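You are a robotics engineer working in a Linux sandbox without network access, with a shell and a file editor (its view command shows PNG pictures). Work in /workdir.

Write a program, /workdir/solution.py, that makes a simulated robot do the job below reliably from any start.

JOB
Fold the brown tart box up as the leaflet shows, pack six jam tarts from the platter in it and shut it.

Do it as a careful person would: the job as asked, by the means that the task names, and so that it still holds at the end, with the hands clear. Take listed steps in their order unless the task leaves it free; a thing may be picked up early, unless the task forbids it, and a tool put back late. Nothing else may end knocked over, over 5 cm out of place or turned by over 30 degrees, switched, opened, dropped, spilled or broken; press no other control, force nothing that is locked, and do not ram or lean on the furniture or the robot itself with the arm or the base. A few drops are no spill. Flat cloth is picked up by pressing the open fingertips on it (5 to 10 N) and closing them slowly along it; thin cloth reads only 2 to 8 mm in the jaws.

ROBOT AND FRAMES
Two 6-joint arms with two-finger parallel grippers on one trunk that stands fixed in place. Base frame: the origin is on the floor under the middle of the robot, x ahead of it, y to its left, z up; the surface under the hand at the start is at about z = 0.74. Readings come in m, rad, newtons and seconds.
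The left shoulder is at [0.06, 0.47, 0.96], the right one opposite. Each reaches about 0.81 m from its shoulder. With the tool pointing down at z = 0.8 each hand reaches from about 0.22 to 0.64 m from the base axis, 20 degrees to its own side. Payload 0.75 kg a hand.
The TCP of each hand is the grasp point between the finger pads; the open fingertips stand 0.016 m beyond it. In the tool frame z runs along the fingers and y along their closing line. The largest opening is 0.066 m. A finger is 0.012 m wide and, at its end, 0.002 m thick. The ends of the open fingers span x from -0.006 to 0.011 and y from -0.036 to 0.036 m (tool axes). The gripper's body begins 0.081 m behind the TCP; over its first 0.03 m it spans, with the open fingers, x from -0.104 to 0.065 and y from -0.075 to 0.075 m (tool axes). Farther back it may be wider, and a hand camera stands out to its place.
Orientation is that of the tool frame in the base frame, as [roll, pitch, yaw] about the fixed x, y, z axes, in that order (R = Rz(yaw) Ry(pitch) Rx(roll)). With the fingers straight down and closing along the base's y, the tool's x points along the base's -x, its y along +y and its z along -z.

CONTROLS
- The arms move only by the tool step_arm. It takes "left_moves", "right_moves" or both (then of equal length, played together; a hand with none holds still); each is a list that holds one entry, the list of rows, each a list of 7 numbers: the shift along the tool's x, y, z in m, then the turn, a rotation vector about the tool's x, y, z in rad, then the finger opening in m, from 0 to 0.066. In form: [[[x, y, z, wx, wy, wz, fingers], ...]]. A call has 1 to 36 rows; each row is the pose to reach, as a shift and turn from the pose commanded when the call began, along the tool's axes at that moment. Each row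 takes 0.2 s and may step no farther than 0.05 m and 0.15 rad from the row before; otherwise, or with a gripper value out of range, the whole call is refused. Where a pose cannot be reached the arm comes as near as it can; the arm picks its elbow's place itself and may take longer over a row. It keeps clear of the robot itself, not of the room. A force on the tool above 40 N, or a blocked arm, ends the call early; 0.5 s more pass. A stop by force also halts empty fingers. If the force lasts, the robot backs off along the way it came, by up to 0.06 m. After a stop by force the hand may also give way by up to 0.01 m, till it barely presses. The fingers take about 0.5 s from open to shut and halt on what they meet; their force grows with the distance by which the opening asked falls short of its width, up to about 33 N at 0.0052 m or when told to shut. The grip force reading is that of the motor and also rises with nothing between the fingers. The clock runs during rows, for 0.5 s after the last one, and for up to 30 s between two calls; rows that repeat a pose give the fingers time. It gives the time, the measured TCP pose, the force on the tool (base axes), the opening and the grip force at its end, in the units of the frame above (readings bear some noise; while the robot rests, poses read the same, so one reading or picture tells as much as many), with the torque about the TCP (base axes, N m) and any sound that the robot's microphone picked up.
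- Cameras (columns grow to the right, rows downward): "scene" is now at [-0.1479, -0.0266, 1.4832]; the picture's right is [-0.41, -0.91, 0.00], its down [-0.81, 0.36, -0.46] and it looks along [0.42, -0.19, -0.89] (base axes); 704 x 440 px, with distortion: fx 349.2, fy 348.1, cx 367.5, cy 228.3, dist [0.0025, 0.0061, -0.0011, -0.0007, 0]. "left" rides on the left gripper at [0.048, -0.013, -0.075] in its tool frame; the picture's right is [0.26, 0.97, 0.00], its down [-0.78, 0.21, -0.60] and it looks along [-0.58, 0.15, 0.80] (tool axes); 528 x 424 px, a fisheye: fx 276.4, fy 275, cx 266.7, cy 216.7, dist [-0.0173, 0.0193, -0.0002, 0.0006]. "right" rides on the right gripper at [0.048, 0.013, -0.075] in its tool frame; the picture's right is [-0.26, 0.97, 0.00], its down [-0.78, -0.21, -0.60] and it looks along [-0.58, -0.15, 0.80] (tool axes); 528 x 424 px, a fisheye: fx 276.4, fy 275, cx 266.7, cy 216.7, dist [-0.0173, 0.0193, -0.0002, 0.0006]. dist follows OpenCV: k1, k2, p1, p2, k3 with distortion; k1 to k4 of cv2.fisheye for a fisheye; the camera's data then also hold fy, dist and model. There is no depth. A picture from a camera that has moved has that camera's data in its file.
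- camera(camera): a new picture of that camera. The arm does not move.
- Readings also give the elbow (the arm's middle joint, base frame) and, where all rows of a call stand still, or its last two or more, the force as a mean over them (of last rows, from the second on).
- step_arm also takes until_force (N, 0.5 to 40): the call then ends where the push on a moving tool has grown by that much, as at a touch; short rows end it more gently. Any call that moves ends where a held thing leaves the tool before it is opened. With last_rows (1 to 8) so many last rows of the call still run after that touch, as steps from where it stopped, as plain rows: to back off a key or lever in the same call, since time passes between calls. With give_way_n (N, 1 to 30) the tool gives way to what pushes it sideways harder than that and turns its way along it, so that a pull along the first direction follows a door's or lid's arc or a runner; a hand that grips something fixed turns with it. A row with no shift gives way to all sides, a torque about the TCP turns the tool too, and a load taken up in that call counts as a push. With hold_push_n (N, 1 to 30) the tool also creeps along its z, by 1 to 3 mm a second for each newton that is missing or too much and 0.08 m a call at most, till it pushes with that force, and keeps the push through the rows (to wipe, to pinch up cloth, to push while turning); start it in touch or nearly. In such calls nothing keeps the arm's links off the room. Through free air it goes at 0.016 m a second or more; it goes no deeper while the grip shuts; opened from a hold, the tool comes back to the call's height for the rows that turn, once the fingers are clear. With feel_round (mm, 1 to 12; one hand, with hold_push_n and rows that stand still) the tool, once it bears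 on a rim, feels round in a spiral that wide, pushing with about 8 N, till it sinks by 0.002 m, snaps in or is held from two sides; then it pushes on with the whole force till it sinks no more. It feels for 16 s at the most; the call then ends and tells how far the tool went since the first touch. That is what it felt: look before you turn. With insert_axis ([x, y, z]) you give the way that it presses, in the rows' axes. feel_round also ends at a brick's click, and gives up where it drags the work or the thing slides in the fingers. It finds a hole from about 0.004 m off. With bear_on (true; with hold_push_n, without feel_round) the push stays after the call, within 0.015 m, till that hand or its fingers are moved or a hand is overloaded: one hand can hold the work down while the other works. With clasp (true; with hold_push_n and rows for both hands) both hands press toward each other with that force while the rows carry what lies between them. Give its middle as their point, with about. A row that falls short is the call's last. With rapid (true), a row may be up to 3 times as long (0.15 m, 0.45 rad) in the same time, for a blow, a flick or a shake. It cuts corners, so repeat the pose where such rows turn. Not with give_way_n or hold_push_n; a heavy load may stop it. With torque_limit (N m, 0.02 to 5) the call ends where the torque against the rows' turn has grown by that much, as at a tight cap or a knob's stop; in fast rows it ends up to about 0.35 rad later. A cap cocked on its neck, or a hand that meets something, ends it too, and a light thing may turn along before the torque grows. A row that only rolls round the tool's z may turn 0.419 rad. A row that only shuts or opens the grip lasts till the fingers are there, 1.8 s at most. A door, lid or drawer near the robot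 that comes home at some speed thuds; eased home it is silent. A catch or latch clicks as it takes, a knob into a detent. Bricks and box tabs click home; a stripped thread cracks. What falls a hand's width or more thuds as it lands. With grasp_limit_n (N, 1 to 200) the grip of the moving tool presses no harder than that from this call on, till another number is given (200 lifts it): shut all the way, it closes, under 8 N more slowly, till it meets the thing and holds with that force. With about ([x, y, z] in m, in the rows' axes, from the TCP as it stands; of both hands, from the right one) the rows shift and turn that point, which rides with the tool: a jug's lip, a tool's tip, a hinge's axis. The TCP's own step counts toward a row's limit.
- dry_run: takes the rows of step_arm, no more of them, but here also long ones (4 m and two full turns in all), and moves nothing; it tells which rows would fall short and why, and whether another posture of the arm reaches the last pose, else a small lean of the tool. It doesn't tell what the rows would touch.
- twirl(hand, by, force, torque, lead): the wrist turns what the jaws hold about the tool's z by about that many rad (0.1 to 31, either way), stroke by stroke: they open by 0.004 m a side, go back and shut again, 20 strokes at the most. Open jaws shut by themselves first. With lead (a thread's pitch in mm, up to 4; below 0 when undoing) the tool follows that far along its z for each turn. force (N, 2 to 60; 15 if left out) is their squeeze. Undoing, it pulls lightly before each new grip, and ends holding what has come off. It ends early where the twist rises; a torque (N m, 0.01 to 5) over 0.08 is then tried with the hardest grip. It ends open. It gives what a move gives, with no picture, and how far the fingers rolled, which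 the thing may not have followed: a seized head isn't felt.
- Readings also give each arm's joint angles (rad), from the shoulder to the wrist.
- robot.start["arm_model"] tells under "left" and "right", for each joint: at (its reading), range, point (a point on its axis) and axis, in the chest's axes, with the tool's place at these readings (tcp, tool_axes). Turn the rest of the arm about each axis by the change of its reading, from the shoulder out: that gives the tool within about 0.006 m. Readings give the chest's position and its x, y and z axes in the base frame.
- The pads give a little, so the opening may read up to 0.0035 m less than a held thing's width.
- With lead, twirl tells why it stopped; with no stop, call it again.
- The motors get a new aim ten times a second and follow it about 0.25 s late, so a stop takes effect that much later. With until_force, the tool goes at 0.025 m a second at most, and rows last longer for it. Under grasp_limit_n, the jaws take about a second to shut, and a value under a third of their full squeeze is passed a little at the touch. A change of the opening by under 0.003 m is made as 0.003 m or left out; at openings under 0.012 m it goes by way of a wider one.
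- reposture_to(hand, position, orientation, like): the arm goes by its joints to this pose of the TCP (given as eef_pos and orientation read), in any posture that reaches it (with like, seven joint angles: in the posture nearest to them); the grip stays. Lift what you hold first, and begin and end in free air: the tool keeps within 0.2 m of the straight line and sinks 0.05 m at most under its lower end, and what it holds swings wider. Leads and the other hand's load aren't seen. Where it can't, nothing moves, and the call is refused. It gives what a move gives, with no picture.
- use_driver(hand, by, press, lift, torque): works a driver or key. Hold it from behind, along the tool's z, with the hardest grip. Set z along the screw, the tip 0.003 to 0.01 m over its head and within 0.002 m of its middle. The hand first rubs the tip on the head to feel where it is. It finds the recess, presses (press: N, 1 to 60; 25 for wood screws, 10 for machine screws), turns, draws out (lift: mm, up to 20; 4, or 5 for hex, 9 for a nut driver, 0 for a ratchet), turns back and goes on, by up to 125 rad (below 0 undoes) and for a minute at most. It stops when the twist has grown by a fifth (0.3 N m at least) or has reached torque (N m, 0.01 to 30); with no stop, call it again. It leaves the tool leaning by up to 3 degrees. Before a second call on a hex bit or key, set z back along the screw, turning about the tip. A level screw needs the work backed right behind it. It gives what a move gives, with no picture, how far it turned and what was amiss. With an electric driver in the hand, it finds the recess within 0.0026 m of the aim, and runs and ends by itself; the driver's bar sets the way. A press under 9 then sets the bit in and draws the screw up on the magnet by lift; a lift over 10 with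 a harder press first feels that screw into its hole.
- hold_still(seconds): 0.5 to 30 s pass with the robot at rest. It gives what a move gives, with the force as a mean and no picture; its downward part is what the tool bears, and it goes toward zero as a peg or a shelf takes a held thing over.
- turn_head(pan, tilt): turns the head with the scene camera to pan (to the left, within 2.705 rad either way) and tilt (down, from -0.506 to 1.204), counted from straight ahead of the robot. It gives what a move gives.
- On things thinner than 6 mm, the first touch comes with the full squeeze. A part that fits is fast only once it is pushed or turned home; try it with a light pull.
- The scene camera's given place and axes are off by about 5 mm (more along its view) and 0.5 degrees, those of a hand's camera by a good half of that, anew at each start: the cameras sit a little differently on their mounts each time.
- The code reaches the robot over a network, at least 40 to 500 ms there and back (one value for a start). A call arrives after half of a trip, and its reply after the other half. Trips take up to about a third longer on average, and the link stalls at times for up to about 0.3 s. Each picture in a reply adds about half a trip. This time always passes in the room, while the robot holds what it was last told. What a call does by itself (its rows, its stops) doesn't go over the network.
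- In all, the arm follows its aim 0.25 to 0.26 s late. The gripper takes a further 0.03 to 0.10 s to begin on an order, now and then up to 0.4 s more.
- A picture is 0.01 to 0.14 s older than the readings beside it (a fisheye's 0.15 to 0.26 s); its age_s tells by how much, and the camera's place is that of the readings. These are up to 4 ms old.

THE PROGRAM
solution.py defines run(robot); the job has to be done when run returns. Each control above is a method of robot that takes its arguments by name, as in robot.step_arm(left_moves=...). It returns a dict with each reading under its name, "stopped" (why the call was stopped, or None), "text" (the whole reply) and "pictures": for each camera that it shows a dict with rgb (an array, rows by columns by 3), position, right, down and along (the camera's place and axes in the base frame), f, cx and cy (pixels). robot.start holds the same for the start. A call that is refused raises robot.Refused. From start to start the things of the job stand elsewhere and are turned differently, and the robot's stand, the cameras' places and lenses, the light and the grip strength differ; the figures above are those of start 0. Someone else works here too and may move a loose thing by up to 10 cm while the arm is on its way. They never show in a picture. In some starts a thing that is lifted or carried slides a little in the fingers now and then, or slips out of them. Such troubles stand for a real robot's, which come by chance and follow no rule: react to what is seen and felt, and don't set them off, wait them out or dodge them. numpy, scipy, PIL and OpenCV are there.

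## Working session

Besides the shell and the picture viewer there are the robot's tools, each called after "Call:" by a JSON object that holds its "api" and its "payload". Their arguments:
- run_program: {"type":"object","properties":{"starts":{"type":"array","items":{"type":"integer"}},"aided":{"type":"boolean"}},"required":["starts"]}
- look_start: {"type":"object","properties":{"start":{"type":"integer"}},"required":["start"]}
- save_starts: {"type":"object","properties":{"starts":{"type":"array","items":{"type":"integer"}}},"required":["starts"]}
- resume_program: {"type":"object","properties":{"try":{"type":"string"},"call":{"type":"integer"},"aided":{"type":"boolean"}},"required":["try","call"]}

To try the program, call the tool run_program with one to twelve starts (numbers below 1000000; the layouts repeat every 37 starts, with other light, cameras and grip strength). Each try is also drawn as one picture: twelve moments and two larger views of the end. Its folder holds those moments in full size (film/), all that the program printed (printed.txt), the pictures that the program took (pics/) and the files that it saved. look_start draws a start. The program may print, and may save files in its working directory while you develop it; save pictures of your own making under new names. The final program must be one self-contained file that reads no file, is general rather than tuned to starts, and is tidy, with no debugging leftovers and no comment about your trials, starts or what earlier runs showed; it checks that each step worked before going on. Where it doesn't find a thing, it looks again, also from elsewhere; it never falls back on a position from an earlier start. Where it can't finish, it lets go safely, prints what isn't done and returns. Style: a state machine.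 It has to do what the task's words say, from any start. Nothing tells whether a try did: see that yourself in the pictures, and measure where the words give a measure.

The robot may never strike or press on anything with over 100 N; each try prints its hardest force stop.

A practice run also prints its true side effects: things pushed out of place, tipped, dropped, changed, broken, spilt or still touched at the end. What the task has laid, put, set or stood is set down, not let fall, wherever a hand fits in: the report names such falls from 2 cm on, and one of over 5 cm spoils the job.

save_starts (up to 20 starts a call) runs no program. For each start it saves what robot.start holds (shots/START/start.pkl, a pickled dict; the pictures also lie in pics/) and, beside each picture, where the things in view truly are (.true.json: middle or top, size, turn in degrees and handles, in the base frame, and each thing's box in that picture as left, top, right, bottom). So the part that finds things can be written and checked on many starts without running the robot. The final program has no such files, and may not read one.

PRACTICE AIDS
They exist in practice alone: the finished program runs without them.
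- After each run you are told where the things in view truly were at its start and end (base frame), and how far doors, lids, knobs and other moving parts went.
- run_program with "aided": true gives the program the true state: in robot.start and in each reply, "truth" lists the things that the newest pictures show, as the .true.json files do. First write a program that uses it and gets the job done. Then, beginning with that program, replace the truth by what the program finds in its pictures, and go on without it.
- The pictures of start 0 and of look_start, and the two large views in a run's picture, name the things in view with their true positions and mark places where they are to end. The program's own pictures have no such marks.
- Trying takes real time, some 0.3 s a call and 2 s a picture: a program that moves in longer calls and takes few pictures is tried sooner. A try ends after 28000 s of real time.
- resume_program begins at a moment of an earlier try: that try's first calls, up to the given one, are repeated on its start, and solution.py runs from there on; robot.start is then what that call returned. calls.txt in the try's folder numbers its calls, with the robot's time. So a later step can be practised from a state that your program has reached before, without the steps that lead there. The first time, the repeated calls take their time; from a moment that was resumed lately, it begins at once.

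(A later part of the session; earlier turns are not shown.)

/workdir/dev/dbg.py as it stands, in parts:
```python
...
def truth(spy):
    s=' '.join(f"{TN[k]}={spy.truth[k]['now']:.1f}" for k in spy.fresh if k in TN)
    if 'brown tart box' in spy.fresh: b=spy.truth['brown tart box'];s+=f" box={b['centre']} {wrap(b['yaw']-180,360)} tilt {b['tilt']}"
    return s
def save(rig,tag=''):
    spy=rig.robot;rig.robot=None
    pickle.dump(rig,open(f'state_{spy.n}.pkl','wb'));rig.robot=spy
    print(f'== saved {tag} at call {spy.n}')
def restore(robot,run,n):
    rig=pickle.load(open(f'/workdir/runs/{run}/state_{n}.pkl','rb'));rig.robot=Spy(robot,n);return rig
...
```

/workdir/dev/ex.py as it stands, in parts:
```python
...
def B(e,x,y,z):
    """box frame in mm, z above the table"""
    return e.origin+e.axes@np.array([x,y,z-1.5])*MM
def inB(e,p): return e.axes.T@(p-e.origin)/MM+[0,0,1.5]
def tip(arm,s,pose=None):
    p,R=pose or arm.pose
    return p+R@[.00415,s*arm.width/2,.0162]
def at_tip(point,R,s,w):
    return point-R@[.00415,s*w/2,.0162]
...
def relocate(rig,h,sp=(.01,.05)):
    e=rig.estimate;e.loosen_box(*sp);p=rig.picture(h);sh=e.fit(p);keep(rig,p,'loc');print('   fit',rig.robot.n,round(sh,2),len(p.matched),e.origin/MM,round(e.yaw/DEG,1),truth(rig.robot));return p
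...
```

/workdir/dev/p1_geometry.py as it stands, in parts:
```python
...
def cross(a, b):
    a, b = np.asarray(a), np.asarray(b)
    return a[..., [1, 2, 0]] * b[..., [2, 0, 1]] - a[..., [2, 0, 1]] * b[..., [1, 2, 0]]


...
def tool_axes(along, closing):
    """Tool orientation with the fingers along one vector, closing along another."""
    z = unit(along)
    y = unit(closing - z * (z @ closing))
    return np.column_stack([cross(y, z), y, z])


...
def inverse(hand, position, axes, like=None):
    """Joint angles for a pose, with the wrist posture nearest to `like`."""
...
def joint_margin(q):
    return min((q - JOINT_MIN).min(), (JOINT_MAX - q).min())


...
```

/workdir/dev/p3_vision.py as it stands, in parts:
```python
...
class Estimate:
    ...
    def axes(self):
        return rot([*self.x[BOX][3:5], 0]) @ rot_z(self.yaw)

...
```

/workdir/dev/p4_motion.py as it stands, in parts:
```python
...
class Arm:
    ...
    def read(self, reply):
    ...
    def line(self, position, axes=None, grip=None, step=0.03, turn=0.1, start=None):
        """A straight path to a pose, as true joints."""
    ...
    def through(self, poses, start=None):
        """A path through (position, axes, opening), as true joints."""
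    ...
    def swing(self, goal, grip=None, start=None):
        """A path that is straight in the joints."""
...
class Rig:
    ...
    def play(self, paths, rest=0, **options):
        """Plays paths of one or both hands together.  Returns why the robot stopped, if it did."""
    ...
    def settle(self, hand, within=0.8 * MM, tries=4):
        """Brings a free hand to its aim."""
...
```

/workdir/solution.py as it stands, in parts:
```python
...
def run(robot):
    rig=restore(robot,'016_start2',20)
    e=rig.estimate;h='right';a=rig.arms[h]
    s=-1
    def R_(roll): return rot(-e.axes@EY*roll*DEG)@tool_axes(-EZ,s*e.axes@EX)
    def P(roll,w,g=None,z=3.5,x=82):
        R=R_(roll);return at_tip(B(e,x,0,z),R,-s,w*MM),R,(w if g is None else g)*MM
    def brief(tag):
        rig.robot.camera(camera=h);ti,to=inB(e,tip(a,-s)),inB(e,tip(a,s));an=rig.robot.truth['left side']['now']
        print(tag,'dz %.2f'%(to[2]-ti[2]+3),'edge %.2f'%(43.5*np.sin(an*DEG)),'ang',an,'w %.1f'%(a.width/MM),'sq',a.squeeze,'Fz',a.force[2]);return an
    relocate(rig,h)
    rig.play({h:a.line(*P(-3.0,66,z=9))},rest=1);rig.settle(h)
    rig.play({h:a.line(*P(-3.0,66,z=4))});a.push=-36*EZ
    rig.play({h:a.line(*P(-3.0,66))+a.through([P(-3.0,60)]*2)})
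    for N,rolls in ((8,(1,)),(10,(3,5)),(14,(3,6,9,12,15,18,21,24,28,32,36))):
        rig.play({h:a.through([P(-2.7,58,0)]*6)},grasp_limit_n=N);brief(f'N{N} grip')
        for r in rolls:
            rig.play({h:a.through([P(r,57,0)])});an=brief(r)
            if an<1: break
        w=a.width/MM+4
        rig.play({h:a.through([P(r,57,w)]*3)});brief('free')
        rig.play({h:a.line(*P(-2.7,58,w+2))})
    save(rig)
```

Call:
{"api": "resume_program", "payload": {"try": "016_start2", "call": 20, "aided": true}}

```text
start 2: the program ran to its end; ended at 76 s after 36 calls; force stops 0; side effects: tart box left side is still touched; picture: runs/022_start2/film.png
truly, at the start (base frame, m): brown tart box middle [0.364, -0.248, 0.741], turned -178.0 degrees; jam tart middle [0.324, 0.174, 0.761], turned 148.0 degrees; brown tart box inside top [0.364, -0.249, 0.743], turned -178.0 degrees; jam tart middle [0.498, 0.214, 0.761], turned 138.0 degrees; jam tart middle [0.432, 0.111, 0.761], turned 108.0 degrees; jam tart middle [0.513, 0.132, 0.761], turned 150.0 degrees; jam tart middle [0.408, 0.195, 0.761], turned 125.0 degrees; jam tart middle [0.341, 0.089, 0.761], turned -176.0 degrees; brown tart box wall top middle [0.358, -0.1, 0.741], turned to 0.0 degrees (shut 90.0, open 0.0); brown tart box front wall middle [0.359, -0.124, 0.741], turned to -0.0 degrees (shut 90.0, open 0.0); brown tart box inner wall middle [0.357, -0.075, 0.741], turned to 0.0 degrees (shut 90.0, open 0.0); brown tart box right front ear middle [0.241, -0.127, 0.741], turned to 0.0 degrees (shut 90.0, open 0.0); brown tart box left front ear middle [0.477, -0.117, 0.741], turned to 0.0 degrees (shut 90.0, open 0.0); brown tart box right side middle [0.246, -0.253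, 0.741], turned to 0.0 degrees (shut 90.0, open 0.0); platter middle [0.419, 0.152, 0.745], turned 104.0 degrees; brown tart box left side middle [0.482, -0.243, 0.741], turned to 0.0 degrees (shut 90.0, open 0.0)
truly, at the end (base frame, m): brown tart box middle [0.368, -0.247, 0.741], turned -178.0 degrees; jam tart middle [0.324, 0.174, 0.761], turned 148.0 degrees; brown tart box inside top [0.368, -0.249, 0.743], turned -178.0 degrees; jam tart middle [0.498, 0.214, 0.761], turned 138.0 degrees; jam tart middle [0.432, 0.111, 0.761], turned 108.0 degrees; jam tart middle [0.513, 0.132, 0.761], turned 150.0 degrees; jam tart middle [0.408, 0.195, 0.761], turned 125.0 degrees; jam tart middle [0.341, 0.089, 0.761], turned -176.0 degrees; brown tart box left side middle [0.486, -0.243, 0.741], turned to -0.0 degrees (shut 90.0, open 0.0); brown tart box left front ear middle [0.481, -0.118, 0.742], turned to 0.1 degrees (shut 90.0, open 0.0); brown tart box left back ear middle [0.49, -0.365, 0.742], turned to 0.1 degrees (shut 90.0, open 0.0); brown tart box front wall middle [0.363, -0.124, 0.742], turned to 0.0 degrees (shut 90.0, open 0.0); brown tart box back wall middle [0.373, -0.37, 0.742], turned to 0.0 degrees (shut 90.0, open 0.0); brown tart box wall top middle [0.363, -0.099, 0.742], turned to -0.0 degrees (shut 90.0, open 0.0); brown tart box inner wall middle [0.362, -0.075, 0.742], turned to -0.0 degrees (shut 90.0, open 0.0); brown tart box right side middle [0.25, -0.251, 0.742], turned to 0.0 degrees (shut 90.0, open 0.0)
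truly, parts that move: brown tart box wall top turns from 90 (shut) to 0 (open) degrees: 0 at the start, 0 to 0 on the way, -0 at the end; brown tart box front wall turns from 90 (shut) to 0 (open) degrees: -0 at the start, -0 to -0 on the way, 0 at the end; brown tart box inner wall turns from 90 (shut) to 0 (open) degrees: 0 at the start, 0 to 0 on the way, -0 at the end; brown tart box right front ear turns from 90 (shut) to 0 (open) degrees: 0 at the start, 0 to 0 on the way, 0 at the end; brown tart box left front ear turns from 90 (shut) to 0 (open) degrees: 0 at the start, 0 to 0.1 on the way, 0.1 at the end; brown tart box right side turns from 90 (shut) to 0 (open) degrees: 0 at the start, 0 to 0 on the way, 0 at the end; brown tart box left side turns from 90 (shut) to 0 (open) degrees: 0 at the start, 0 to 10.5 on the way, -0 at the end; brown tart box back wall turns from 90 (shut) to 0 (open) degrees: -0 at the start, -0 to -0 on the way, 0 at the end
   fit 22 0.99 140 [ 374.07 -249.11  741.51] 3.1 far side=0.0 far front ear=0.0 far back ear=0.0 front=-0.0 back=-0.0 top=0.0 inner=0.0 near side=0.0 box=[0.364, -0.248, 0.741] 2.0 tilt 0
N8 grip dz 0.51 edge 0.23 ang 0.3 w 55.1 sq 5.4 Fz 18.3
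1 dz 3.68 edge 3.49 ang 4.6 w 55.0 sq 5.3 Fz 19.5
free dz 4.32 edge 0.61 ang 0.8 w 58.6 sq 0.0 Fz 18.7
N10 grip dz 0.33 edge 0.30 ang 0.4 w 55.3 sq 9.1 Fz 18.9
3 dz 5.20 edge 5.45 ang 7.2 w 55.1 sq 8.3 Fz 21.9
5 dz 7.27 edge 7.48 ang 9.9 w 54.9 sq 7.8 Fz 22.0
free dz 8.26 edge 0.00 ang 0.0 w 58.5 sq 0.1 Fz 20.47
N14 grip dz 0.28 edge 0.00 ang 0.0 w 55.3 sq 12.2 Fz 21.83
3 dz 5.26 edge 5.30 ang 7.0 w 55.0 sq 12.5 Fz 21.7
6 dz 8.19 edge 7.93 ang 10.5 w 54.9 sq 12.6 Fz 21.2
9 dz 7.27 edge 0.00 ang 0.0 w 33.0 sq 1.8 Fz 25.2
free dz 8.21 edge 0.00 ang 0.0 w 36.8 sq 0.0 Fz 23.06
== saved  at call 56
```

```bash
cd /workdir && python3 - <<'E'
s=open('solution.py').read()
i=s.index("    for N,rolls")
s=s[:i]+'''    rig.play({h:a.through([P(-2.7,53,0)]*10)},grasp_limit_n=7);brief('touch')
    w=a.width/MM
    rig.play({h:a.through([P(-2.7,w,w+3.5)]*3)},grasp_limit_n=200);brief('open')
    rig.play({h:a.through([P(-2.7,w,w-1.6)]*4)});brief('shut')
    for r in (0,3,6,8,10,12,15,18,21,24,28,32,36):
        rig.play({h:a.through([P(r,w,w-1.6)])});an=brief(r)
        if an<1: break
    rig.play({h:a.through([P(r,w,w+4)]*3)});brief('free')
    save(rig)
'''
s=s.replace("x=82","x=89").replace("P(-3.0,60)]*2","P(-3.0,55)]*2").replace("P(-3.0,66","P(-3.0,60")
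open('solution.py','w').write(s)
E
```

```text
(no output)
```

Call:
{"api": "resume_program", "payload": {"try": "016_start2", "call": 20, "aided": true}}

```text
start 2: the program ran to its end; ended at 54 s after 23 calls; force stops 0; side effects: tart box is still touched; picture: runs/023_start2/film.png
truly, at the start (base frame, m): brown tart box middle [0.364, -0.248, 0.741], turned -178.0 degrees; jam tart middle [0.324, 0.174, 0.761], turned 148.0 degrees; brown tart box inside top [0.364, -0.249, 0.743], turned -178.0 degrees; jam tart middle [0.498, 0.214, 0.761], turned 138.0 degrees; jam tart middle [0.432, 0.111, 0.761], turned 108.0 degrees; jam tart middle [0.513, 0.132, 0.761], turned 150.0 degrees; jam tart middle [0.408, 0.195, 0.761], turned 125.0 degrees; jam tart middle [0.341, 0.089, 0.761], turned -176.0 degrees; brown tart box wall top middle [0.358, -0.1, 0.741], turned to 0.0 degrees (shut 90.0, open 0.0); brown tart box front wall middle [0.359, -0.124, 0.741], turned to -0.0 degrees (shut 90.0, open 0.0); brown tart box inner wall middle [0.357, -0.075, 0.741], turned to 0.0 degrees (shut 90.0, open 0.0); brown tart box right front ear middle [0.241, -0.127, 0.741], turned to 0.0 degrees (shut 90.0, open 0.0); brown tart box left front ear middle [0.477, -0.117, 0.741], turned to 0.0 degrees (shut 90.0, open 0.0); brown tart box right side middle [0.246, -0.253, 0.741], turned to 0.0 degrees (shut 90.0, open 0.0); platter middle [0.419, 0.152, 0.745], turned 104.0 degrees; brown tart box left side middle [0.482, -0.243, 0.741], turned to 0.0 degrees (shut 90.0, open 0.0)
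truly, at the end (base frame, m): brown tart box middle [0.363, -0.248, 0.741], turned -178.0 degrees; jam tart middle [0.324, 0.174, 0.761], turned 148.0 degrees; brown tart box inside top [0.363, -0.25, 0.743], turned -178.0 degrees; jam tart middle [0.498, 0.214, 0.761], turned 138.0 degrees; jam tart middle [0.432, 0.111, 0.761], turned 108.0 degrees; jam tart middle [0.513, 0.132, 0.761], turned 150.0 degrees; jam tart middle [0.408, 0.195, 0.761], turned 125.0 degrees; jam tart middle [0.341, 0.089, 0.761], turned -176.0 degrees; brown tart box left side middle [0.481, -0.243, 0.742], turned to 0.1 degrees (shut 90.0, open 0.0); brown tart box left front ear middle [0.475, -0.118, 0.742], turned to 0.0 degrees (shut 90.0, open 0.0); brown tart box left back ear middle [0.486, -0.365, 0.742], turned to 0.1 degrees (shut 90.0, open 0.0); brown tart box front wall middle [0.358, -0.125, 0.742], turned to 0.0 degrees (shut 90.0, open 0.0); brown tart box back wall middle [0.368, -0.371, 0.742], turned to 0.0 degrees (shut 90.0, open 0.0); brown tart box wall top middle [0.357, -0.1, 0.742], turned to -0.0 degrees (shut 90.0, open 0.0); brown tart box inner wall middle [0.356, -0.076, 0.742], turned to -0.0 degrees (shut 90.0, open 0.0); brown tart box right side middle [0.245, -0.253, 0.742], turned to -0.0 degrees (shut 90.0, open 0.0)
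truly, parts that move: brown tart box wall top turns from 90 (shut) to 0 (open) degrees: 0 at the start, 0 to 0 on the way, -0 at the end; brown tart box front wall turns from 90 (shut) to 0 (open) degrees: -0 at the start, -0 to -0 on the way, 0 at the end; brown tart box inner wall turns from 90 (shut) to 0 (open) degrees: 0 at the start, 0 to 0 on the way, -0 at the end; brown tart box right front ear turns from 90 (shut) to 0 (open) degrees: 0 at the start, 0 to 0 on the way, 0 at the end; brown tart box left front ear turns from 90 (shut) to 0 (open) degrees: 0 at the start, 0 to 0 on the way, 0 at the end; brown tart box right side turns from 90 (shut) to 0 (open) degrees: 0 at the start, 0 to 0 on the way, -0 at the end; brown tart box left side turns from 90 (shut) to 0 (open) degrees: 0 at the start, 0 to 8.5 on the way, 0.1 at the end; brown tart box back wall turns from 90 (shut) to 0 (open) degrees: -0 at the start, -0 to -0 on the way, 0 at the end
   fit 22 0.99 140 [ 374.07 -249.11  741.51] 3.1 far side=0.0 far front ear=0.0 far back ear=0.0 front=-0.0 back=-0.0 top=0.0 inner=0.0 near side=0.0 box=[0.364, -0.248, 0.741] 2.0 tilt 0
touch dz 0.62 edge -0.00 ang -0.0 w 43.8 sq 9.1 Fz 19.8
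open dz 0.96 edge 0.00 ang 0.0 w 47.3 sq 0.0 Fz 17.61
shut dz 0.93 edge 0.08 ang 0.1 w 43.9 sq 5.1 Fz 18.27
0 dz 3.03 edge 2.28 ang 3.0 w 43.8 sq 5.4 Fz 19.1
3 dz 5.19 edge 4.55 ang 6.0 w 43.7 sq 5.0 Fz 18.5
6 dz 7.59 edge 6.43 ang 8.5 w 43.6 sq 4.6 Fz 18.4
8 dz 8.70 edge 0.08 ang 0.1 w 41.5 sq 0.0 Fz 21.4
free dz 9.76 edge 0.08 ang 0.1 w 46.5 sq 0.1 Fz 19.33
== saved  at call 43
```

```bash
cd /workdir && python3 - <<'E'
s=open('solution.py').read()
i=s.index("    rig.play({h:a.through([P(-2.7,53,0)]*10)}")
s=s[:i]+'''    w=52;g=48
    rig.play({h:a.through([P(-2.9,w,g)]*4)});brief('shut')
    for r in (0,3,5,7,8,9,10,12,15,18,21,24,28,32,36):
        rig.play({h:a.through([P(r,w,g)])});an=brief(r)
        if an<1: break
    rig.play({h:a.through([P(r,w,w+4)]*3)});brief('free')
    save(rig)
'''
s=s.replace("x=89","x=87").replace("a.push=-36","a.push=-42").replace("P(-3.0,55)","P(-3.0,56)")
open('solution.py','w').write(s)
E
```

```text
(no output)
```

Call:
{"api": "resume_program", "payload": {"try": "016_start2", "call": 20, "aided": true}}

```text
start 2: the program ran to its end; ended at 48 s after 15 calls; force stops 0; side effects: tart box is still touched; picture: runs/024_start2/film.png
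truly, at the start (base frame, m): brown tart box middle [0.364, -0.248, 0.741], turned -178.0 degrees; jam tart middle [0.324, 0.174, 0.761], turned 148.0 degrees; brown tart box inside top [0.364, -0.249, 0.743], turned -178.0 degrees; jam tart middle [0.498, 0.214, 0.761], turned 138.0 degrees; jam tart middle [0.432, 0.111, 0.761], turned 108.0 degrees; jam tart middle [0.513, 0.132, 0.761], turned 150.0 degrees; jam tart middle [0.408, 0.195, 0.761], turned 125.0 degrees; jam tart middle [0.341, 0.089, 0.761], turned -176.0 degrees; brown tart box wall top middle [0.358, -0.1, 0.741], turned to 0.0 degrees (shut 90.0, open 0.0); brown tart box front wall middle [0.359, -0.124, 0.741], turned to -0.0 degrees (shut 90.0, open 0.0); brown tart box inner wall middle [0.357, -0.075, 0.741], turned to 0.0 degrees (shut 90.0, open 0.0); brown tart box right front ear middle [0.241, -0.127, 0.741], turned to 0.0 degrees (shut 90.0, open 0.0); brown tart box left front ear middle [0.477, -0.117, 0.741], turned to 0.0 degrees (shut 90.0, open 0.0); brown tart box right side middle [0.246, -0.253, 0.741], turned to 0.0 degrees (shut 90.0, open 0.0); platter middle [0.419, 0.152, 0.745], turned 104.0 degrees; brown tart box left side middle [0.482, -0.243, 0.741], turned to 0.0 degrees (shut 90.0, open 0.0)
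truly, at the end (base frame, m): brown tart box middle [0.365, -0.248, 0.741], turned -178.0 degrees; jam tart middle [0.324, 0.174, 0.761], turned 148.0 degrees; brown tart box inside top [0.365, -0.249, 0.743], turned -178.0 degrees; jam tart middle [0.498, 0.214, 0.761], turned 138.0 degrees; jam tart middle [0.432, 0.111, 0.761], turned 108.0 degrees; jam tart middle [0.513, 0.132, 0.761], turned 150.0 degrees; jam tart middle [0.408, 0.195, 0.761], turned 125.0 degrees; jam tart middle [0.341, 0.089, 0.761], turned -176.0 degrees; brown tart box left side middle [0.483, -0.243, 0.742], turned to 0.5 degrees (shut 90.0, open 0.0); brown tart box left front ear middle [0.477, -0.118, 0.742], turned to 0.0 degrees (shut 90.0, open 0.0); brown tart box left back ear middle [0.487, -0.366, 0.742], turned to 0.1 degrees (shut 90.0, open 0.0); brown tart box front wall middle [0.36, -0.125, 0.742], turned to 0.0 degrees (shut 90.0, open 0.0); brown tart box back wall middle [0.369, -0.371, 0.742], turned to 0.0 degrees (shut 90.0, open 0.0); brown tart box wall top middle [0.359, -0.1, 0.742], turned to -0.0 degrees (shut 90.0, open 0.0); brown tart box inner wall middle [0.358, -0.075, 0.742], turned to -0.0 degrees (shut 90.0, open 0.0); brown tart box right side middle [0.246, -0.253, 0.742], turned to -0.0 degrees (shut 90.0, open 0.0)
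truly, parts that move: brown tart box wall top turns from 90 (shut) to 0 (open) degrees: 0 at the start, 0 to 0 on the way, -0 at the end; brown tart box front wall turns from 90 (shut) to 0 (open) degrees: -0 at the start, -0 to -0 on the way, 0 at the end; brown tart box inner wall turns from 90 (shut) to 0 (open) degrees: 0 at the start, 0 to 0 on the way, -0 at the end; brown tart box right front ear turns from 90 (shut) to 0 (open) degrees: 0 at the start, 0 to 0 on the way, 0 at the end; brown tart box left front ear turns from 90 (shut) to 0 (open) degrees: 0 at the start, 0 to 0 on the way, 0 at the end; brown tart box right side turns from 90 (shut) to 0 (open) degrees: 0 at the start, 0 to 0 on the way, -0 at the end; brown tart box left side turns from 90 (shut) to 0 (open) degrees: 0 at the start, 0 to 0.5 on the way, 0.5 at the end; brown tart box back wall turns from 90 (shut) to 0 (open) degrees: -0 at the start, -0 to -0 on the way, 0 at the end
   fit 22 0.99 140 [ 374.07 -249.11  741.51] 3.1 far side=0.0 far front ear=0.0 far back ear=0.0 front=-0.0 back=-0.0 top=0.0 inner=0.0 near side=0.0 box=[0.364, -0.248, 0.741] 2.0 tilt 0
shut dz 0.58 edge 0.08 ang 0.1 w 48.4 sq 0.1 Fz 22.6
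0 dz 2.94 edge 0.38 ang 0.5 w 48.2 sq 0.0 Fz 24.1
free dz 3.48 edge 0.38 ang 0.5 w 55.6 sq 0.1 Fz 23.6
== saved  at call 35
```

```bash
cd /workdir && cat > solution.py <<'E'
import sys;sys.path.insert(0,'/workdir/dev')
from ex import *
def run(robot):
    rig=restore(robot,'016_start2',20)
    e=rig.estimate;h='right';a=rig.arms[h]
    s=1
    def R_(roll): return rot(e.axes@EX*roll*DEG)@tool_axes(-EZ,s*e.axes@EY)
    def P(roll,w,g=None,z=3.5,y=91.5):
        R=R_(roll);return at_tip(B(e,114,y,z),R,-s,w*MM),R,(w if g is None else g)*MM
    def brief(tag):
        rig.robot.camera(camera=h);ti,to=inB(e,tip(a,-s)),inB(e,tip(a,s));an=rig.robot.truth['left front ear']['now']
        print(tag,'dz %.2f'%(to[2]-ti[2]+3),'edge %.2f'%(56*np.sin(an*DEG)),'ang',an,'w %.1f'%(a.width/MM),'sq',a.squeeze,'Fz',a.force[2],ti);return an
    rig.play({h:a.line(*P(-2,66,z=60))});relocate(rig,h)
    rig.play({h:a.line(*P(-2,66,z=7))},rest=1);rig.settle(h);brief('above')
    rig.play({h:a.line(*P(-2,66,z=4))});a.push=-30*EZ
    rig.play({h:a.line(*P(-2,66))},rest=1);brief('down')
    rig.play({h:a.through([P(-2,62,0)]*6)},grasp_limit_n=5);brief('grip')
    for r in (0,3,6,9,12,15,20,25,30,35,40,45):
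        rig.play({h:a.through([P(r,61,0)])});an=brief(r)
        if an<1: break
    w=a.width/MM
    rig.play({h:a.through([P(r,w,66)]*3)});brief('free')
    save(rig)
E
```

```text
(no output)
```

Call:
{"api": "resume_program", "payload": {"try": "016_start2", "call": 20, "aided": true}}

```text
start 2: the program ran to its end; ended at 66 s after 40 calls; force stops 0; side effects: tart box left side is still touched; picture: runs/025_start2/film.png
truly, at the start (base frame, m): brown tart box middle [0.364, -0.248, 0.741], turned -178.0 degrees; jam tart middle [0.324, 0.174, 0.761], turned 148.0 degrees; brown tart box inside top [0.364, -0.249, 0.743], turned -178.0 degrees; jam tart middle [0.498, 0.214, 0.761], turned 138.0 degrees; jam tart middle [0.432, 0.111, 0.761], turned 108.0 degrees; jam tart middle [0.513, 0.132, 0.761], turned 150.0 degrees; jam tart middle [0.408, 0.195, 0.761], turned 125.0 degrees; jam tart middle [0.341, 0.089, 0.761], turned -176.0 degrees; brown tart box wall top middle [0.358, -0.1, 0.741], turned to 0.0 degrees (shut 90.0, open 0.0); brown tart box front wall middle [0.359, -0.124, 0.741], turned to -0.0 degrees (shut 90.0, open 0.0); brown tart box inner wall middle [0.357, -0.075, 0.741], turned to 0.0 degrees (shut 90.0, open 0.0); brown tart box right front ear middle [0.241, -0.127, 0.741], turned to 0.0 degrees (shut 90.0, open 0.0); brown tart box left front ear middle [0.477, -0.117, 0.741], turned to 0.0 degrees (shut 90.0, open 0.0); brown tart box right side middle [0.246, -0.253, 0.741], turned to 0.0 degrees (shut 90.0, open 0.0); platter middle [0.419, 0.152, 0.745], turned 104.0 degrees; brown tart box left side middle [0.482, -0.243, 0.741], turned to 0.0 degrees (shut 90.0, open 0.0)
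truly, at the end (base frame, m): brown tart box middle [0.364, -0.248, 0.742], turned -178.0 degrees; jam tart middle [0.324, 0.174, 0.761], turned 148.0 degrees; brown tart box inside top [0.364, -0.25, 0.743], turned -178.0 degrees; jam tart middle [0.498, 0.214, 0.761], turned 138.0 degrees; jam tart middle [0.432, 0.111, 0.761], turned 108.0 degrees; jam tart middle [0.513, 0.132, 0.761], turned 150.0 degrees; jam tart middle [0.408, 0.195, 0.761], turned 125.0 degrees; jam tart middle [0.341, 0.089, 0.761], turned -176.0 degrees; brown tart box left front ear middle [0.477, -0.12, 0.751], turned to 21.2 degrees (shut 90.0, open 0.0); brown tart box left side middle [0.482, -0.243, 0.742], turned to 0.3 degrees (shut 90.0, open 0.0); brown tart box front wall middle [0.359, -0.125, 0.742], turned to 0.0 degrees (shut 90.0, open 0.0); brown tart box wall top middle [0.358, -0.1, 0.742], turned to -0.0 degrees (shut 90.0, open 0.0); brown tart box inner wall middle [0.357, -0.075, 0.742], turned to -0.0 degrees (shut 90.0, open 0.0); brown tart box left back ear middle [0.486, -0.366, 0.742], turned to 0.0 degrees (shut 90.0, open 0.0); brown tart box right front ear middle [0.241, -0.127, 0.742], turned to 0.0 degrees (shut 90.0, open 0.0); brown tart box right side middle [0.246, -0.252, 0.742], turned to -0.0 degrees (shut 90.0, open 0.0)
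truly, parts that move: brown tart box wall top turns from 90 (shut) to 0 (open) degrees: 0 at the start, 0 to 0 on the way, -0 at the end; brown tart box front wall turns from 90 (shut) to 0 (open) degrees: -0 at the start, -0 to -0 on the way, 0 at the end; brown tart box inner wall turns from 90 (shut) to 0 (open) degrees: 0 at the start, 0 to 0 on the way, -0 at the end; brown tart box right front ear turns from 90 (shut) to 0 (open) degrees: 0 at the start, 0 to 0 on the way, 0 at the end; brown tart box left front ear turns from 90 (shut) to 0 (open) degrees: 0 at the start, 0 to 47.2 on the way, 21.2 at the end; brown tart box right side turns from 90 (shut) to 0 (open) degrees: 0 at the start, 0 to 0 on the way, -0 at the end; brown tart box left side turns from 90 (shut) to 0 (open) degrees: 0 at the start, -0.1 to 0.3 on the way, 0.3 at the end; brown tart box back wall turns from 90 (shut) to 0 (open) degrees: -0 at the start, -0 to -0 on the way, -0 at the end
   fit 23 1.0 144 [ 370.38 -244.61  741.52] 1.8 far front ear=0.0 front=-0.0 top=0.0 far side=0.0 inner=0.0 near front ear=0.0 far back ear=0.0 near side=0.0 box=[0.364, -0.248, 0.741] 2.0 tilt 0
above dz 0.48 edge 0.00 ang 0.0 w 66.0 sq 0.0 Fz -2.8 [114.14  90.63   7.38]
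down dz 0.38 edge 0.00 ang 0.0 w 65.8 sq 0.0 Fz 19.3 [113.54  89.53   4.21]
grip dz 0.58 edge 0.39 ang 0.4 w 63.8 sq 6.9 Fz 16.1 [113.55  89.66   4.32]
0 dz 2.32 edge 2.15 ang 2.2 w 63.8 sq 6.7 Fz 17.7 [113.56  89.43   4.37]
3 dz 5.44 edge 5.46 ang 5.6 w 63.7 sq 6.4 Fz 18.0 [113.62  89.83   4.37]
6 dz 9.00 edge 9.05 ang 9.3 w 63.4 sq 6.1 Fz 18.2 [113.36  89.72   4.31]
9 dz 12.22 edge 12.22 ang 12.6 w 63.4 sq 5.4 Fz 19.2 [113.3   89.56   4.37]
12 dz 15.48 edge 15.53 ang 16.1 w 63.2 sq 5.4 Fz 19.9 [113.69  89.92   4.56]
15 dz 18.74 edge 18.88 ang 19.7 w 63.1 sq 4.2 Fz 18.7 [113.53  89.87   4.3 ]
20 dz 23.75 edge 23.93 ang 25.3 w 62.5 sq 2.4 Fz 19.6 [113.24  89.86   4.57]
25 dz 28.63 edge 28.76 ang 30.9 w 61.9 sq 5.3 Fz 22.5 [113.18  89.94   4.65]
30 dz 32.88 edge 33.15 ang 36.3 w 61.4 sq 3.5 Fz 22.0 [113.16  90.25   4.7 ]
35 dz 36.40 edge 36.81 ang 41.1 w 58.8 sq 4.0 Fz 17.4 [113.37  92.34   5.04]
40 dz 38.56 edge 39.04 ang 44.2 w 55.9 sq 2.6 Fz 16.5 [113.75  95.83   5.12]
45 dz 40.47 edge 41.09 ang 47.2 w 53.6 sq 4.3 Fz 13.1 [113.23  98.78   5.42]
free dz 48.15 edge 20.25 ang 21.2 w 63.7 sq 0.0 Fz 16.8 [113.2  98.4   5.1]
== saved  at call 60
```

```bash
cd /workdir && cat > solution.py <<'E'
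import sys;sys.path.insert(0,'/workdir/dev')
from ex import *
def run(robot):
    rig=restore(robot,'016_start2',20)
    e=rig.estimate;h='right';a=rig.arms[h]
    for name,tn,inner,out,Lf,N in (('wing',['left lid wing'],(84,-250),EX,35.5,12),('flap',['lid flap'],(0,-330),-EY,35.3,12),('inner',['wall top','inner wall'],(0,136),EY,48,12)):
        ax=cross(out,EZ)
        def R_(roll): return rot(e.axes@ax*roll*DEG)@tool_axes(-EZ,s*e.axes@out)
        def P(roll,w,g=None,z=3.5):
            R=R_(roll);return at_tip(B(e,*inner,z),R,-s,w*MM),R,(w if g is None else g)*MM
        def brief(tag):
            rig.robot.camera(camera=h);ti,to=inB(e,tip(a,-s)),inB(e,tip(a,s));an=[rig.robot.truth.get(t,{'now':-9})['now'] for t in tn]
            print(tag,'dz %.2f'%(to[2]-ti[2]+3),'edge %.2f'%(Lf*np.sin(sum(an)*DEG)),'ang',an,'w %.1f'%(a.width/MM),'sq',a.squeeze,'F',e.axes.T@a.force);return sum(an)
        best=None
        for s in (1,-1):
            m=min(joint_margin(inverse(h,*P(r,50)[:2])) for r in (0,10,20))
            if best is None or m>best[0]: best=(m,s)
        s=best[1];d=Lf+8;r0=-2.5/d/DEG
        rig.play({h:a.swing(inverse(h,*P(r0,d+5,z=70)[:2]),(d+5)*MM)});relocate(rig,h,(.003,.01))
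        rig.play({h:a.line(*P(r0,d+5,z=7))},rest=1);rig.settle(h)
        rig.play({h:a.line(*P(r0,d+5,z=4))});a.push=-36*EZ
        rig.play({h:a.line(*P(r0,d+5))},rest=1)
        rig.play({h:a.through([P(r0,d,0)]*6)},grasp_limit_n=5);brief(name+' touch')
        rig.play({h:a.through([P(r0+.5,d,0)]*2)},grasp_limit_n=N);brief(name+' grip')
        for r in (0,2,4,6,8,10,12,15,18,21,25,30,35):
            rig.play({h:a.through([P(r,d,0)])});an=brief(r)
            if an<1: break
        w=a.width/MM;a.push=np.zeros(3)
        rig.play({h:a.through([P(r,w,w+8,z=6)]*2)+a.line(*P(r,d,66,z=70),step=.02)});brief('free')
        save(rig)
E
```

```text
(no output)
```

Call:
{"api": "resume_program", "payload": {"try": "016_start2", "call": 20, "aided": true}}

```text
start 2: the program ran to its end; ended at 117 s after 88 calls; force stops 0; side effects: none; picture: runs/026_start2/film.png
truly, at the start (base frame, m): brown tart box middle [0.364, -0.248, 0.741], turned -178.0 degrees; jam tart middle [0.324, 0.174, 0.761], turned 148.0 degrees; brown tart box inside top [0.364, -0.249, 0.743], turned -178.0 degrees; jam tart middle [0.498, 0.214, 0.761], turned 138.0 degrees; jam tart middle [0.432, 0.111, 0.761], turned 108.0 degrees; jam tart middle [0.513, 0.132, 0.761], turned 150.0 degrees; jam tart middle [0.408, 0.195, 0.761], turned 125.0 degrees; jam tart middle [0.341, 0.089, 0.761], turned -176.0 degrees; brown tart box wall top middle [0.358, -0.1, 0.741], turned to 0.0 degrees (shut 90.0, open 0.0); brown tart box front wall middle [0.359, -0.124, 0.741], turned to -0.0 degrees (shut 90.0, open 0.0); brown tart box inner wall middle [0.357, -0.075, 0.741], turned to 0.0 degrees (shut 90.0, open 0.0); brown tart box right front ear middle [0.241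, -0.127, 0.741], turned to 0.0 degrees (shut 90.0, open 0.0); brown tart box left front ear middle [0.477, -0.117, 0.741], turned to 0.0 degrees (shut 90.0, open 0.0); brown tart box right side middle [0.246, -0.253, 0.741], turned to 0.0 degrees (shut 90.0, open 0.0); platter middle [0.419, 0.152, 0.745], turned 104.0 degrees; brown tart box left side middle [0.482, -0.243, 0.741], turned to 0.0 degrees (shut 90.0, open 0.0)
truly, at the end (base frame, m): brown tart box middle [0.363, -0.243, 0.742], turned -178.0 degrees; jam tart middle [0.324, 0.174, 0.761], turned 148.0 degrees; brown tart box inside top [0.363, -0.245, 0.743], turned -178.0 degrees; jam tart middle [0.498, 0.214, 0.761], turned 138.0 degrees; jam tart middle [0.432, 0.111, 0.761], turned 108.0 degrees; jam tart middle [0.513, 0.132, 0.761], turned 150.0 degrees; jam tart middle [0.408, 0.195, 0.761], turned 125.0 degrees; jam tart middle [0.341, 0.089, 0.761], turned -176.0 degrees; brown tart box inner wall middle [0.356, -0.071, 0.742], turned to -0.2 degrees (shut 90.0, open 0.0); brown tart box wall top middle [0.357, -0.095, 0.742], turned to 0.4 degrees (shut 90.0, open 0.0); brown tart box front wall middle [0.358, -0.12, 0.741], turned to -0.0 degrees (shut 90.0, open 0.0); brown tart box left front ear middle [0.476, -0.113, 0.742], turned to 0.0 degrees (shut 90.0, open 0.0); brown tart box right front ear middle [0.24, -0.123, 0.742], turned to 0.0 degrees (shut 90.0, open 0.0); brown tart box left side middle [0.481, -0.238, 0.742], turned to 0.0 degrees (shut 90.0, open 0.0); brown tart box right side middle [0.245, -0.248, 0.742], turned to 0.0 degrees (shut 90.0, open 0.0); platter middle [0.419, 0.152, 0.745], turned 104.0 degrees
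truly, parts that move: brown tart box wall top turns from 90 (shut) to 0 (open) degrees: 0 at the start, 0 to 14.5 on the way, 0.4 at the end; brown tart box front wall turns from 90 (shut) to 0 (open) degrees: -0 at the start, -0.1 to -0 on the way, -0 at the end; brown tart box inner wall turns from 90 (shut) to 0 (open) degrees: 0 at the start, -0.2 to 13.8 on the way, -0.2 at the end; brown tart box right front ear turns from 90 (shut) to 0 (open) degrees: 0 at the start, 0 to 0 on the way, 0 at the end; brown tart box left front ear turns from 90 (shut) to 0 (open) degrees: 0 at the start, 0 to 0 on the way, 0 at the end; brown tart box right side turns from 90 (shut) to 0 (open) degrees: 0 at the start, 0 to 0 on the way, 0 at the end; brown tart box left side turns from 90 (shut) to 0 (open) degrees: 0 at the start, 0 to 0 on the way, 0 at the end; brown tart box back wall turns from 90 (shut) to 0 (open) degrees: -0 at the start, -0 to -0 on the way, -0 at the end
dz 0.92 edge 0.62 ang [1.0] w 42.9 sq 12.6 F [ 3.54 -1.56 18.8 ]
0 dz 2.93 edge 2.85 ang [4.6] w 42.8 sq 12.2 F [ 3.89 -0.37 18.5 ]
2 dz 4.34 edge 4.26 ang [6.9] w 42.6 sq 12.3 F [ 2.87 -0.73 19.9 ]
4 dz 5.75 edge 5.49 ang [8.9] w 42.6 sq 11.7 F [ 2.62 -1.82 20.1 ]
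6 dz 5.34 edge 0.25 ang [0.4] w 28.3 sq 4.2 F [-8.3   0.16 29.  ]
free dz 10.13 edge 0.25 ang [0.4] w 66.0 sq 0.0 F [ 0.43  0.78 -2.7 ]
== saved  at call 44
   fit 47 1.0 59 [ 375.28 -245.82  741.52] 1.7 flap=0.1 lid=0.0 far wing=0.4 near wing=0.0 back=-0.0 far back ear=0.0 near back ear=-0.0 far side=0.0 box=[0.364, -0.247, 0.742] 2.0 tilt 0
flap touch dz 0.55 edge 0.06 ang [0.1] w 41.1 sq 3.8 F [ 0.72  0.78 23.1 ]
flap grip dz 0.94 edge 0.49 ang [0.8] w 41.0 sq 10.1 F [ 0.97 -1.13 21.  ]
0 dz 2.74 edge 2.40 ang [3.9] w 40.8 sq 9.9 F [ 1.87 -1.06 20.9 ]
2 dz 4.18 edge 3.93 ang [6.4] w 40.7 sq 10.1 F [ 2.09 -0.26 19.4 ]
4 dz 5.65 edge 5.34 ang [8.7] w 40.6 sq 9.8 F [ 1.87 -0.96 19.8 ]
6 dz 7.19 edge 6.98 ang [11.4] w 40.4 sq 9.5 F [ 2.3  -0.17 19.9 ]
8 dz 8.39 edge 7.46 ang [12.2] w 40.4 sq 9.8 F [ 1.32  0.66 21.4 ]
10 dz 7.21 edge 0.06 ang [0.1] w 25.4 sq 0.9 F [ 1.44  4.66 20.  ]
free dz 14.46 edge 0.06 ang [0.1] w 65.7 sq 0.0 F [-0.07  0.9  -2.5 ]
== saved  at call 72
   fit 75 0.99 152 [ 369.   -236.71  741.51] 2.4 inner=0.0 top=0.0 front=0.0 far front ear=0.0 near front ear=0.0 far side=0.0 near side=0.0 box=[0.363, -0.239, 0.742] 2.0 tilt 0
inner touch dz 0.40 edge 0.42 ang [0.5, 0.0] w 53.6 sq 4.7 F [ 2.02  2.82 21.4 ]
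inner grip dz 0.88 edge 0.92 ang [0.9, 0.2] w 53.4 sq 9.3 F [ 2.76  3.89 20.5 ]
0 dz 2.77 edge 3.18 ang [2.1, 1.7] w 53.3 sq 9.8 F [ 2.17  1.71 20.6 ]
2 dz 4.82 edge 5.27 ang [3.4, 2.9] w 53.3 sq 10.1 F [ 3.25  3.67 21.3 ]
4 dz 6.63 edge 7.26 ang [4.6, 4.1] w 53.2 sq 9.9 F [ 2.84  3.39 20.5 ]
6 dz 8.57 edge 9.32 ang [5.9, 5.3] w 53.0 sq 9.6 F [ 2.47  4.   20.6 ]
8 dz 10.34 edge 11.21 ang [7.1, 6.4] w 52.9 sq 10.3 F [ 2.18  2.01 22.4 ]
10 dz 11.95 edge 13.07 ang [8.3, 7.5] w 52.6 sq 9.2 F [ 2.14  0.91 24.2 ]
12 dz 13.69 edge 14.83 ang [9.4, 8.6] w 52.6 sq 9.5 F [ 1.86  1.32 22.6 ]
15 dz 16.24 edge 17.59 ang [11.2, 10.3] w 52.3 sq 9.7 F [ 1.03  0.66 23.4 ]
18 dz 18.93 edge 20.51 ang [13.0, 12.3] w 52.0 sq 9.7 F [ 2.93  3.18 20.7 ]
21 dz 21.37 edge 22.76 ang [14.5, 13.8] w 51.7 sq 10.0 F [ 1.64  0.93 21.9 ]
25 dz 14.96 edge 0.17 ang [0.4, -0.2] w 29.3 sq 0.1 F [-0.86 -3.87 19.1 ]
free dz 31.03 edge 0.17 ang [0.4, -0.2] w 66.0 sq 0.0 F [-0.39  0.22 -2.6 ]
== saved  at call 108
```

```bash
cd /workdir; ls; ls dev runs; wc -l dev/*.py
```

```text
dev
pics
runs
shots
solution.py
start0
dev:
__pycache__
ba.py
ba2.py
base.py
cam.py
dbg.py
ex.py
fit0.py
kin.py
lib.py
mont.py
p1_geometry.py
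p2_box.py
p3_vision.py
p4_motion.py

runs:
003_start8
004_start6
005_start6
006_start6
007_start1
007_start8
008_start1
009_start1
009_start25
010_start2
011_start2
012_start2
013_start2
014_start2
015_start2
016_start2
017_start2
018_start2
019_start2
020_start2
021_start2
022_start2
023_start2
024_start2
025_start2
026_start2
   32 dev/ba.py
   83 dev/ba2.py
   29 dev/base.py
   25 dev/cam.py
   29 dev/dbg.py
   42 dev/ex.py
   55 dev/fit0.py
   26 dev/kin.py
   13 dev/lib.py
   12 dev/mont.py
  123 dev/p1_geometry.py
  115 dev/p2_box.py
  317 dev/p3_vision.py
  202 dev/p4_motion.py
 1103 total
```

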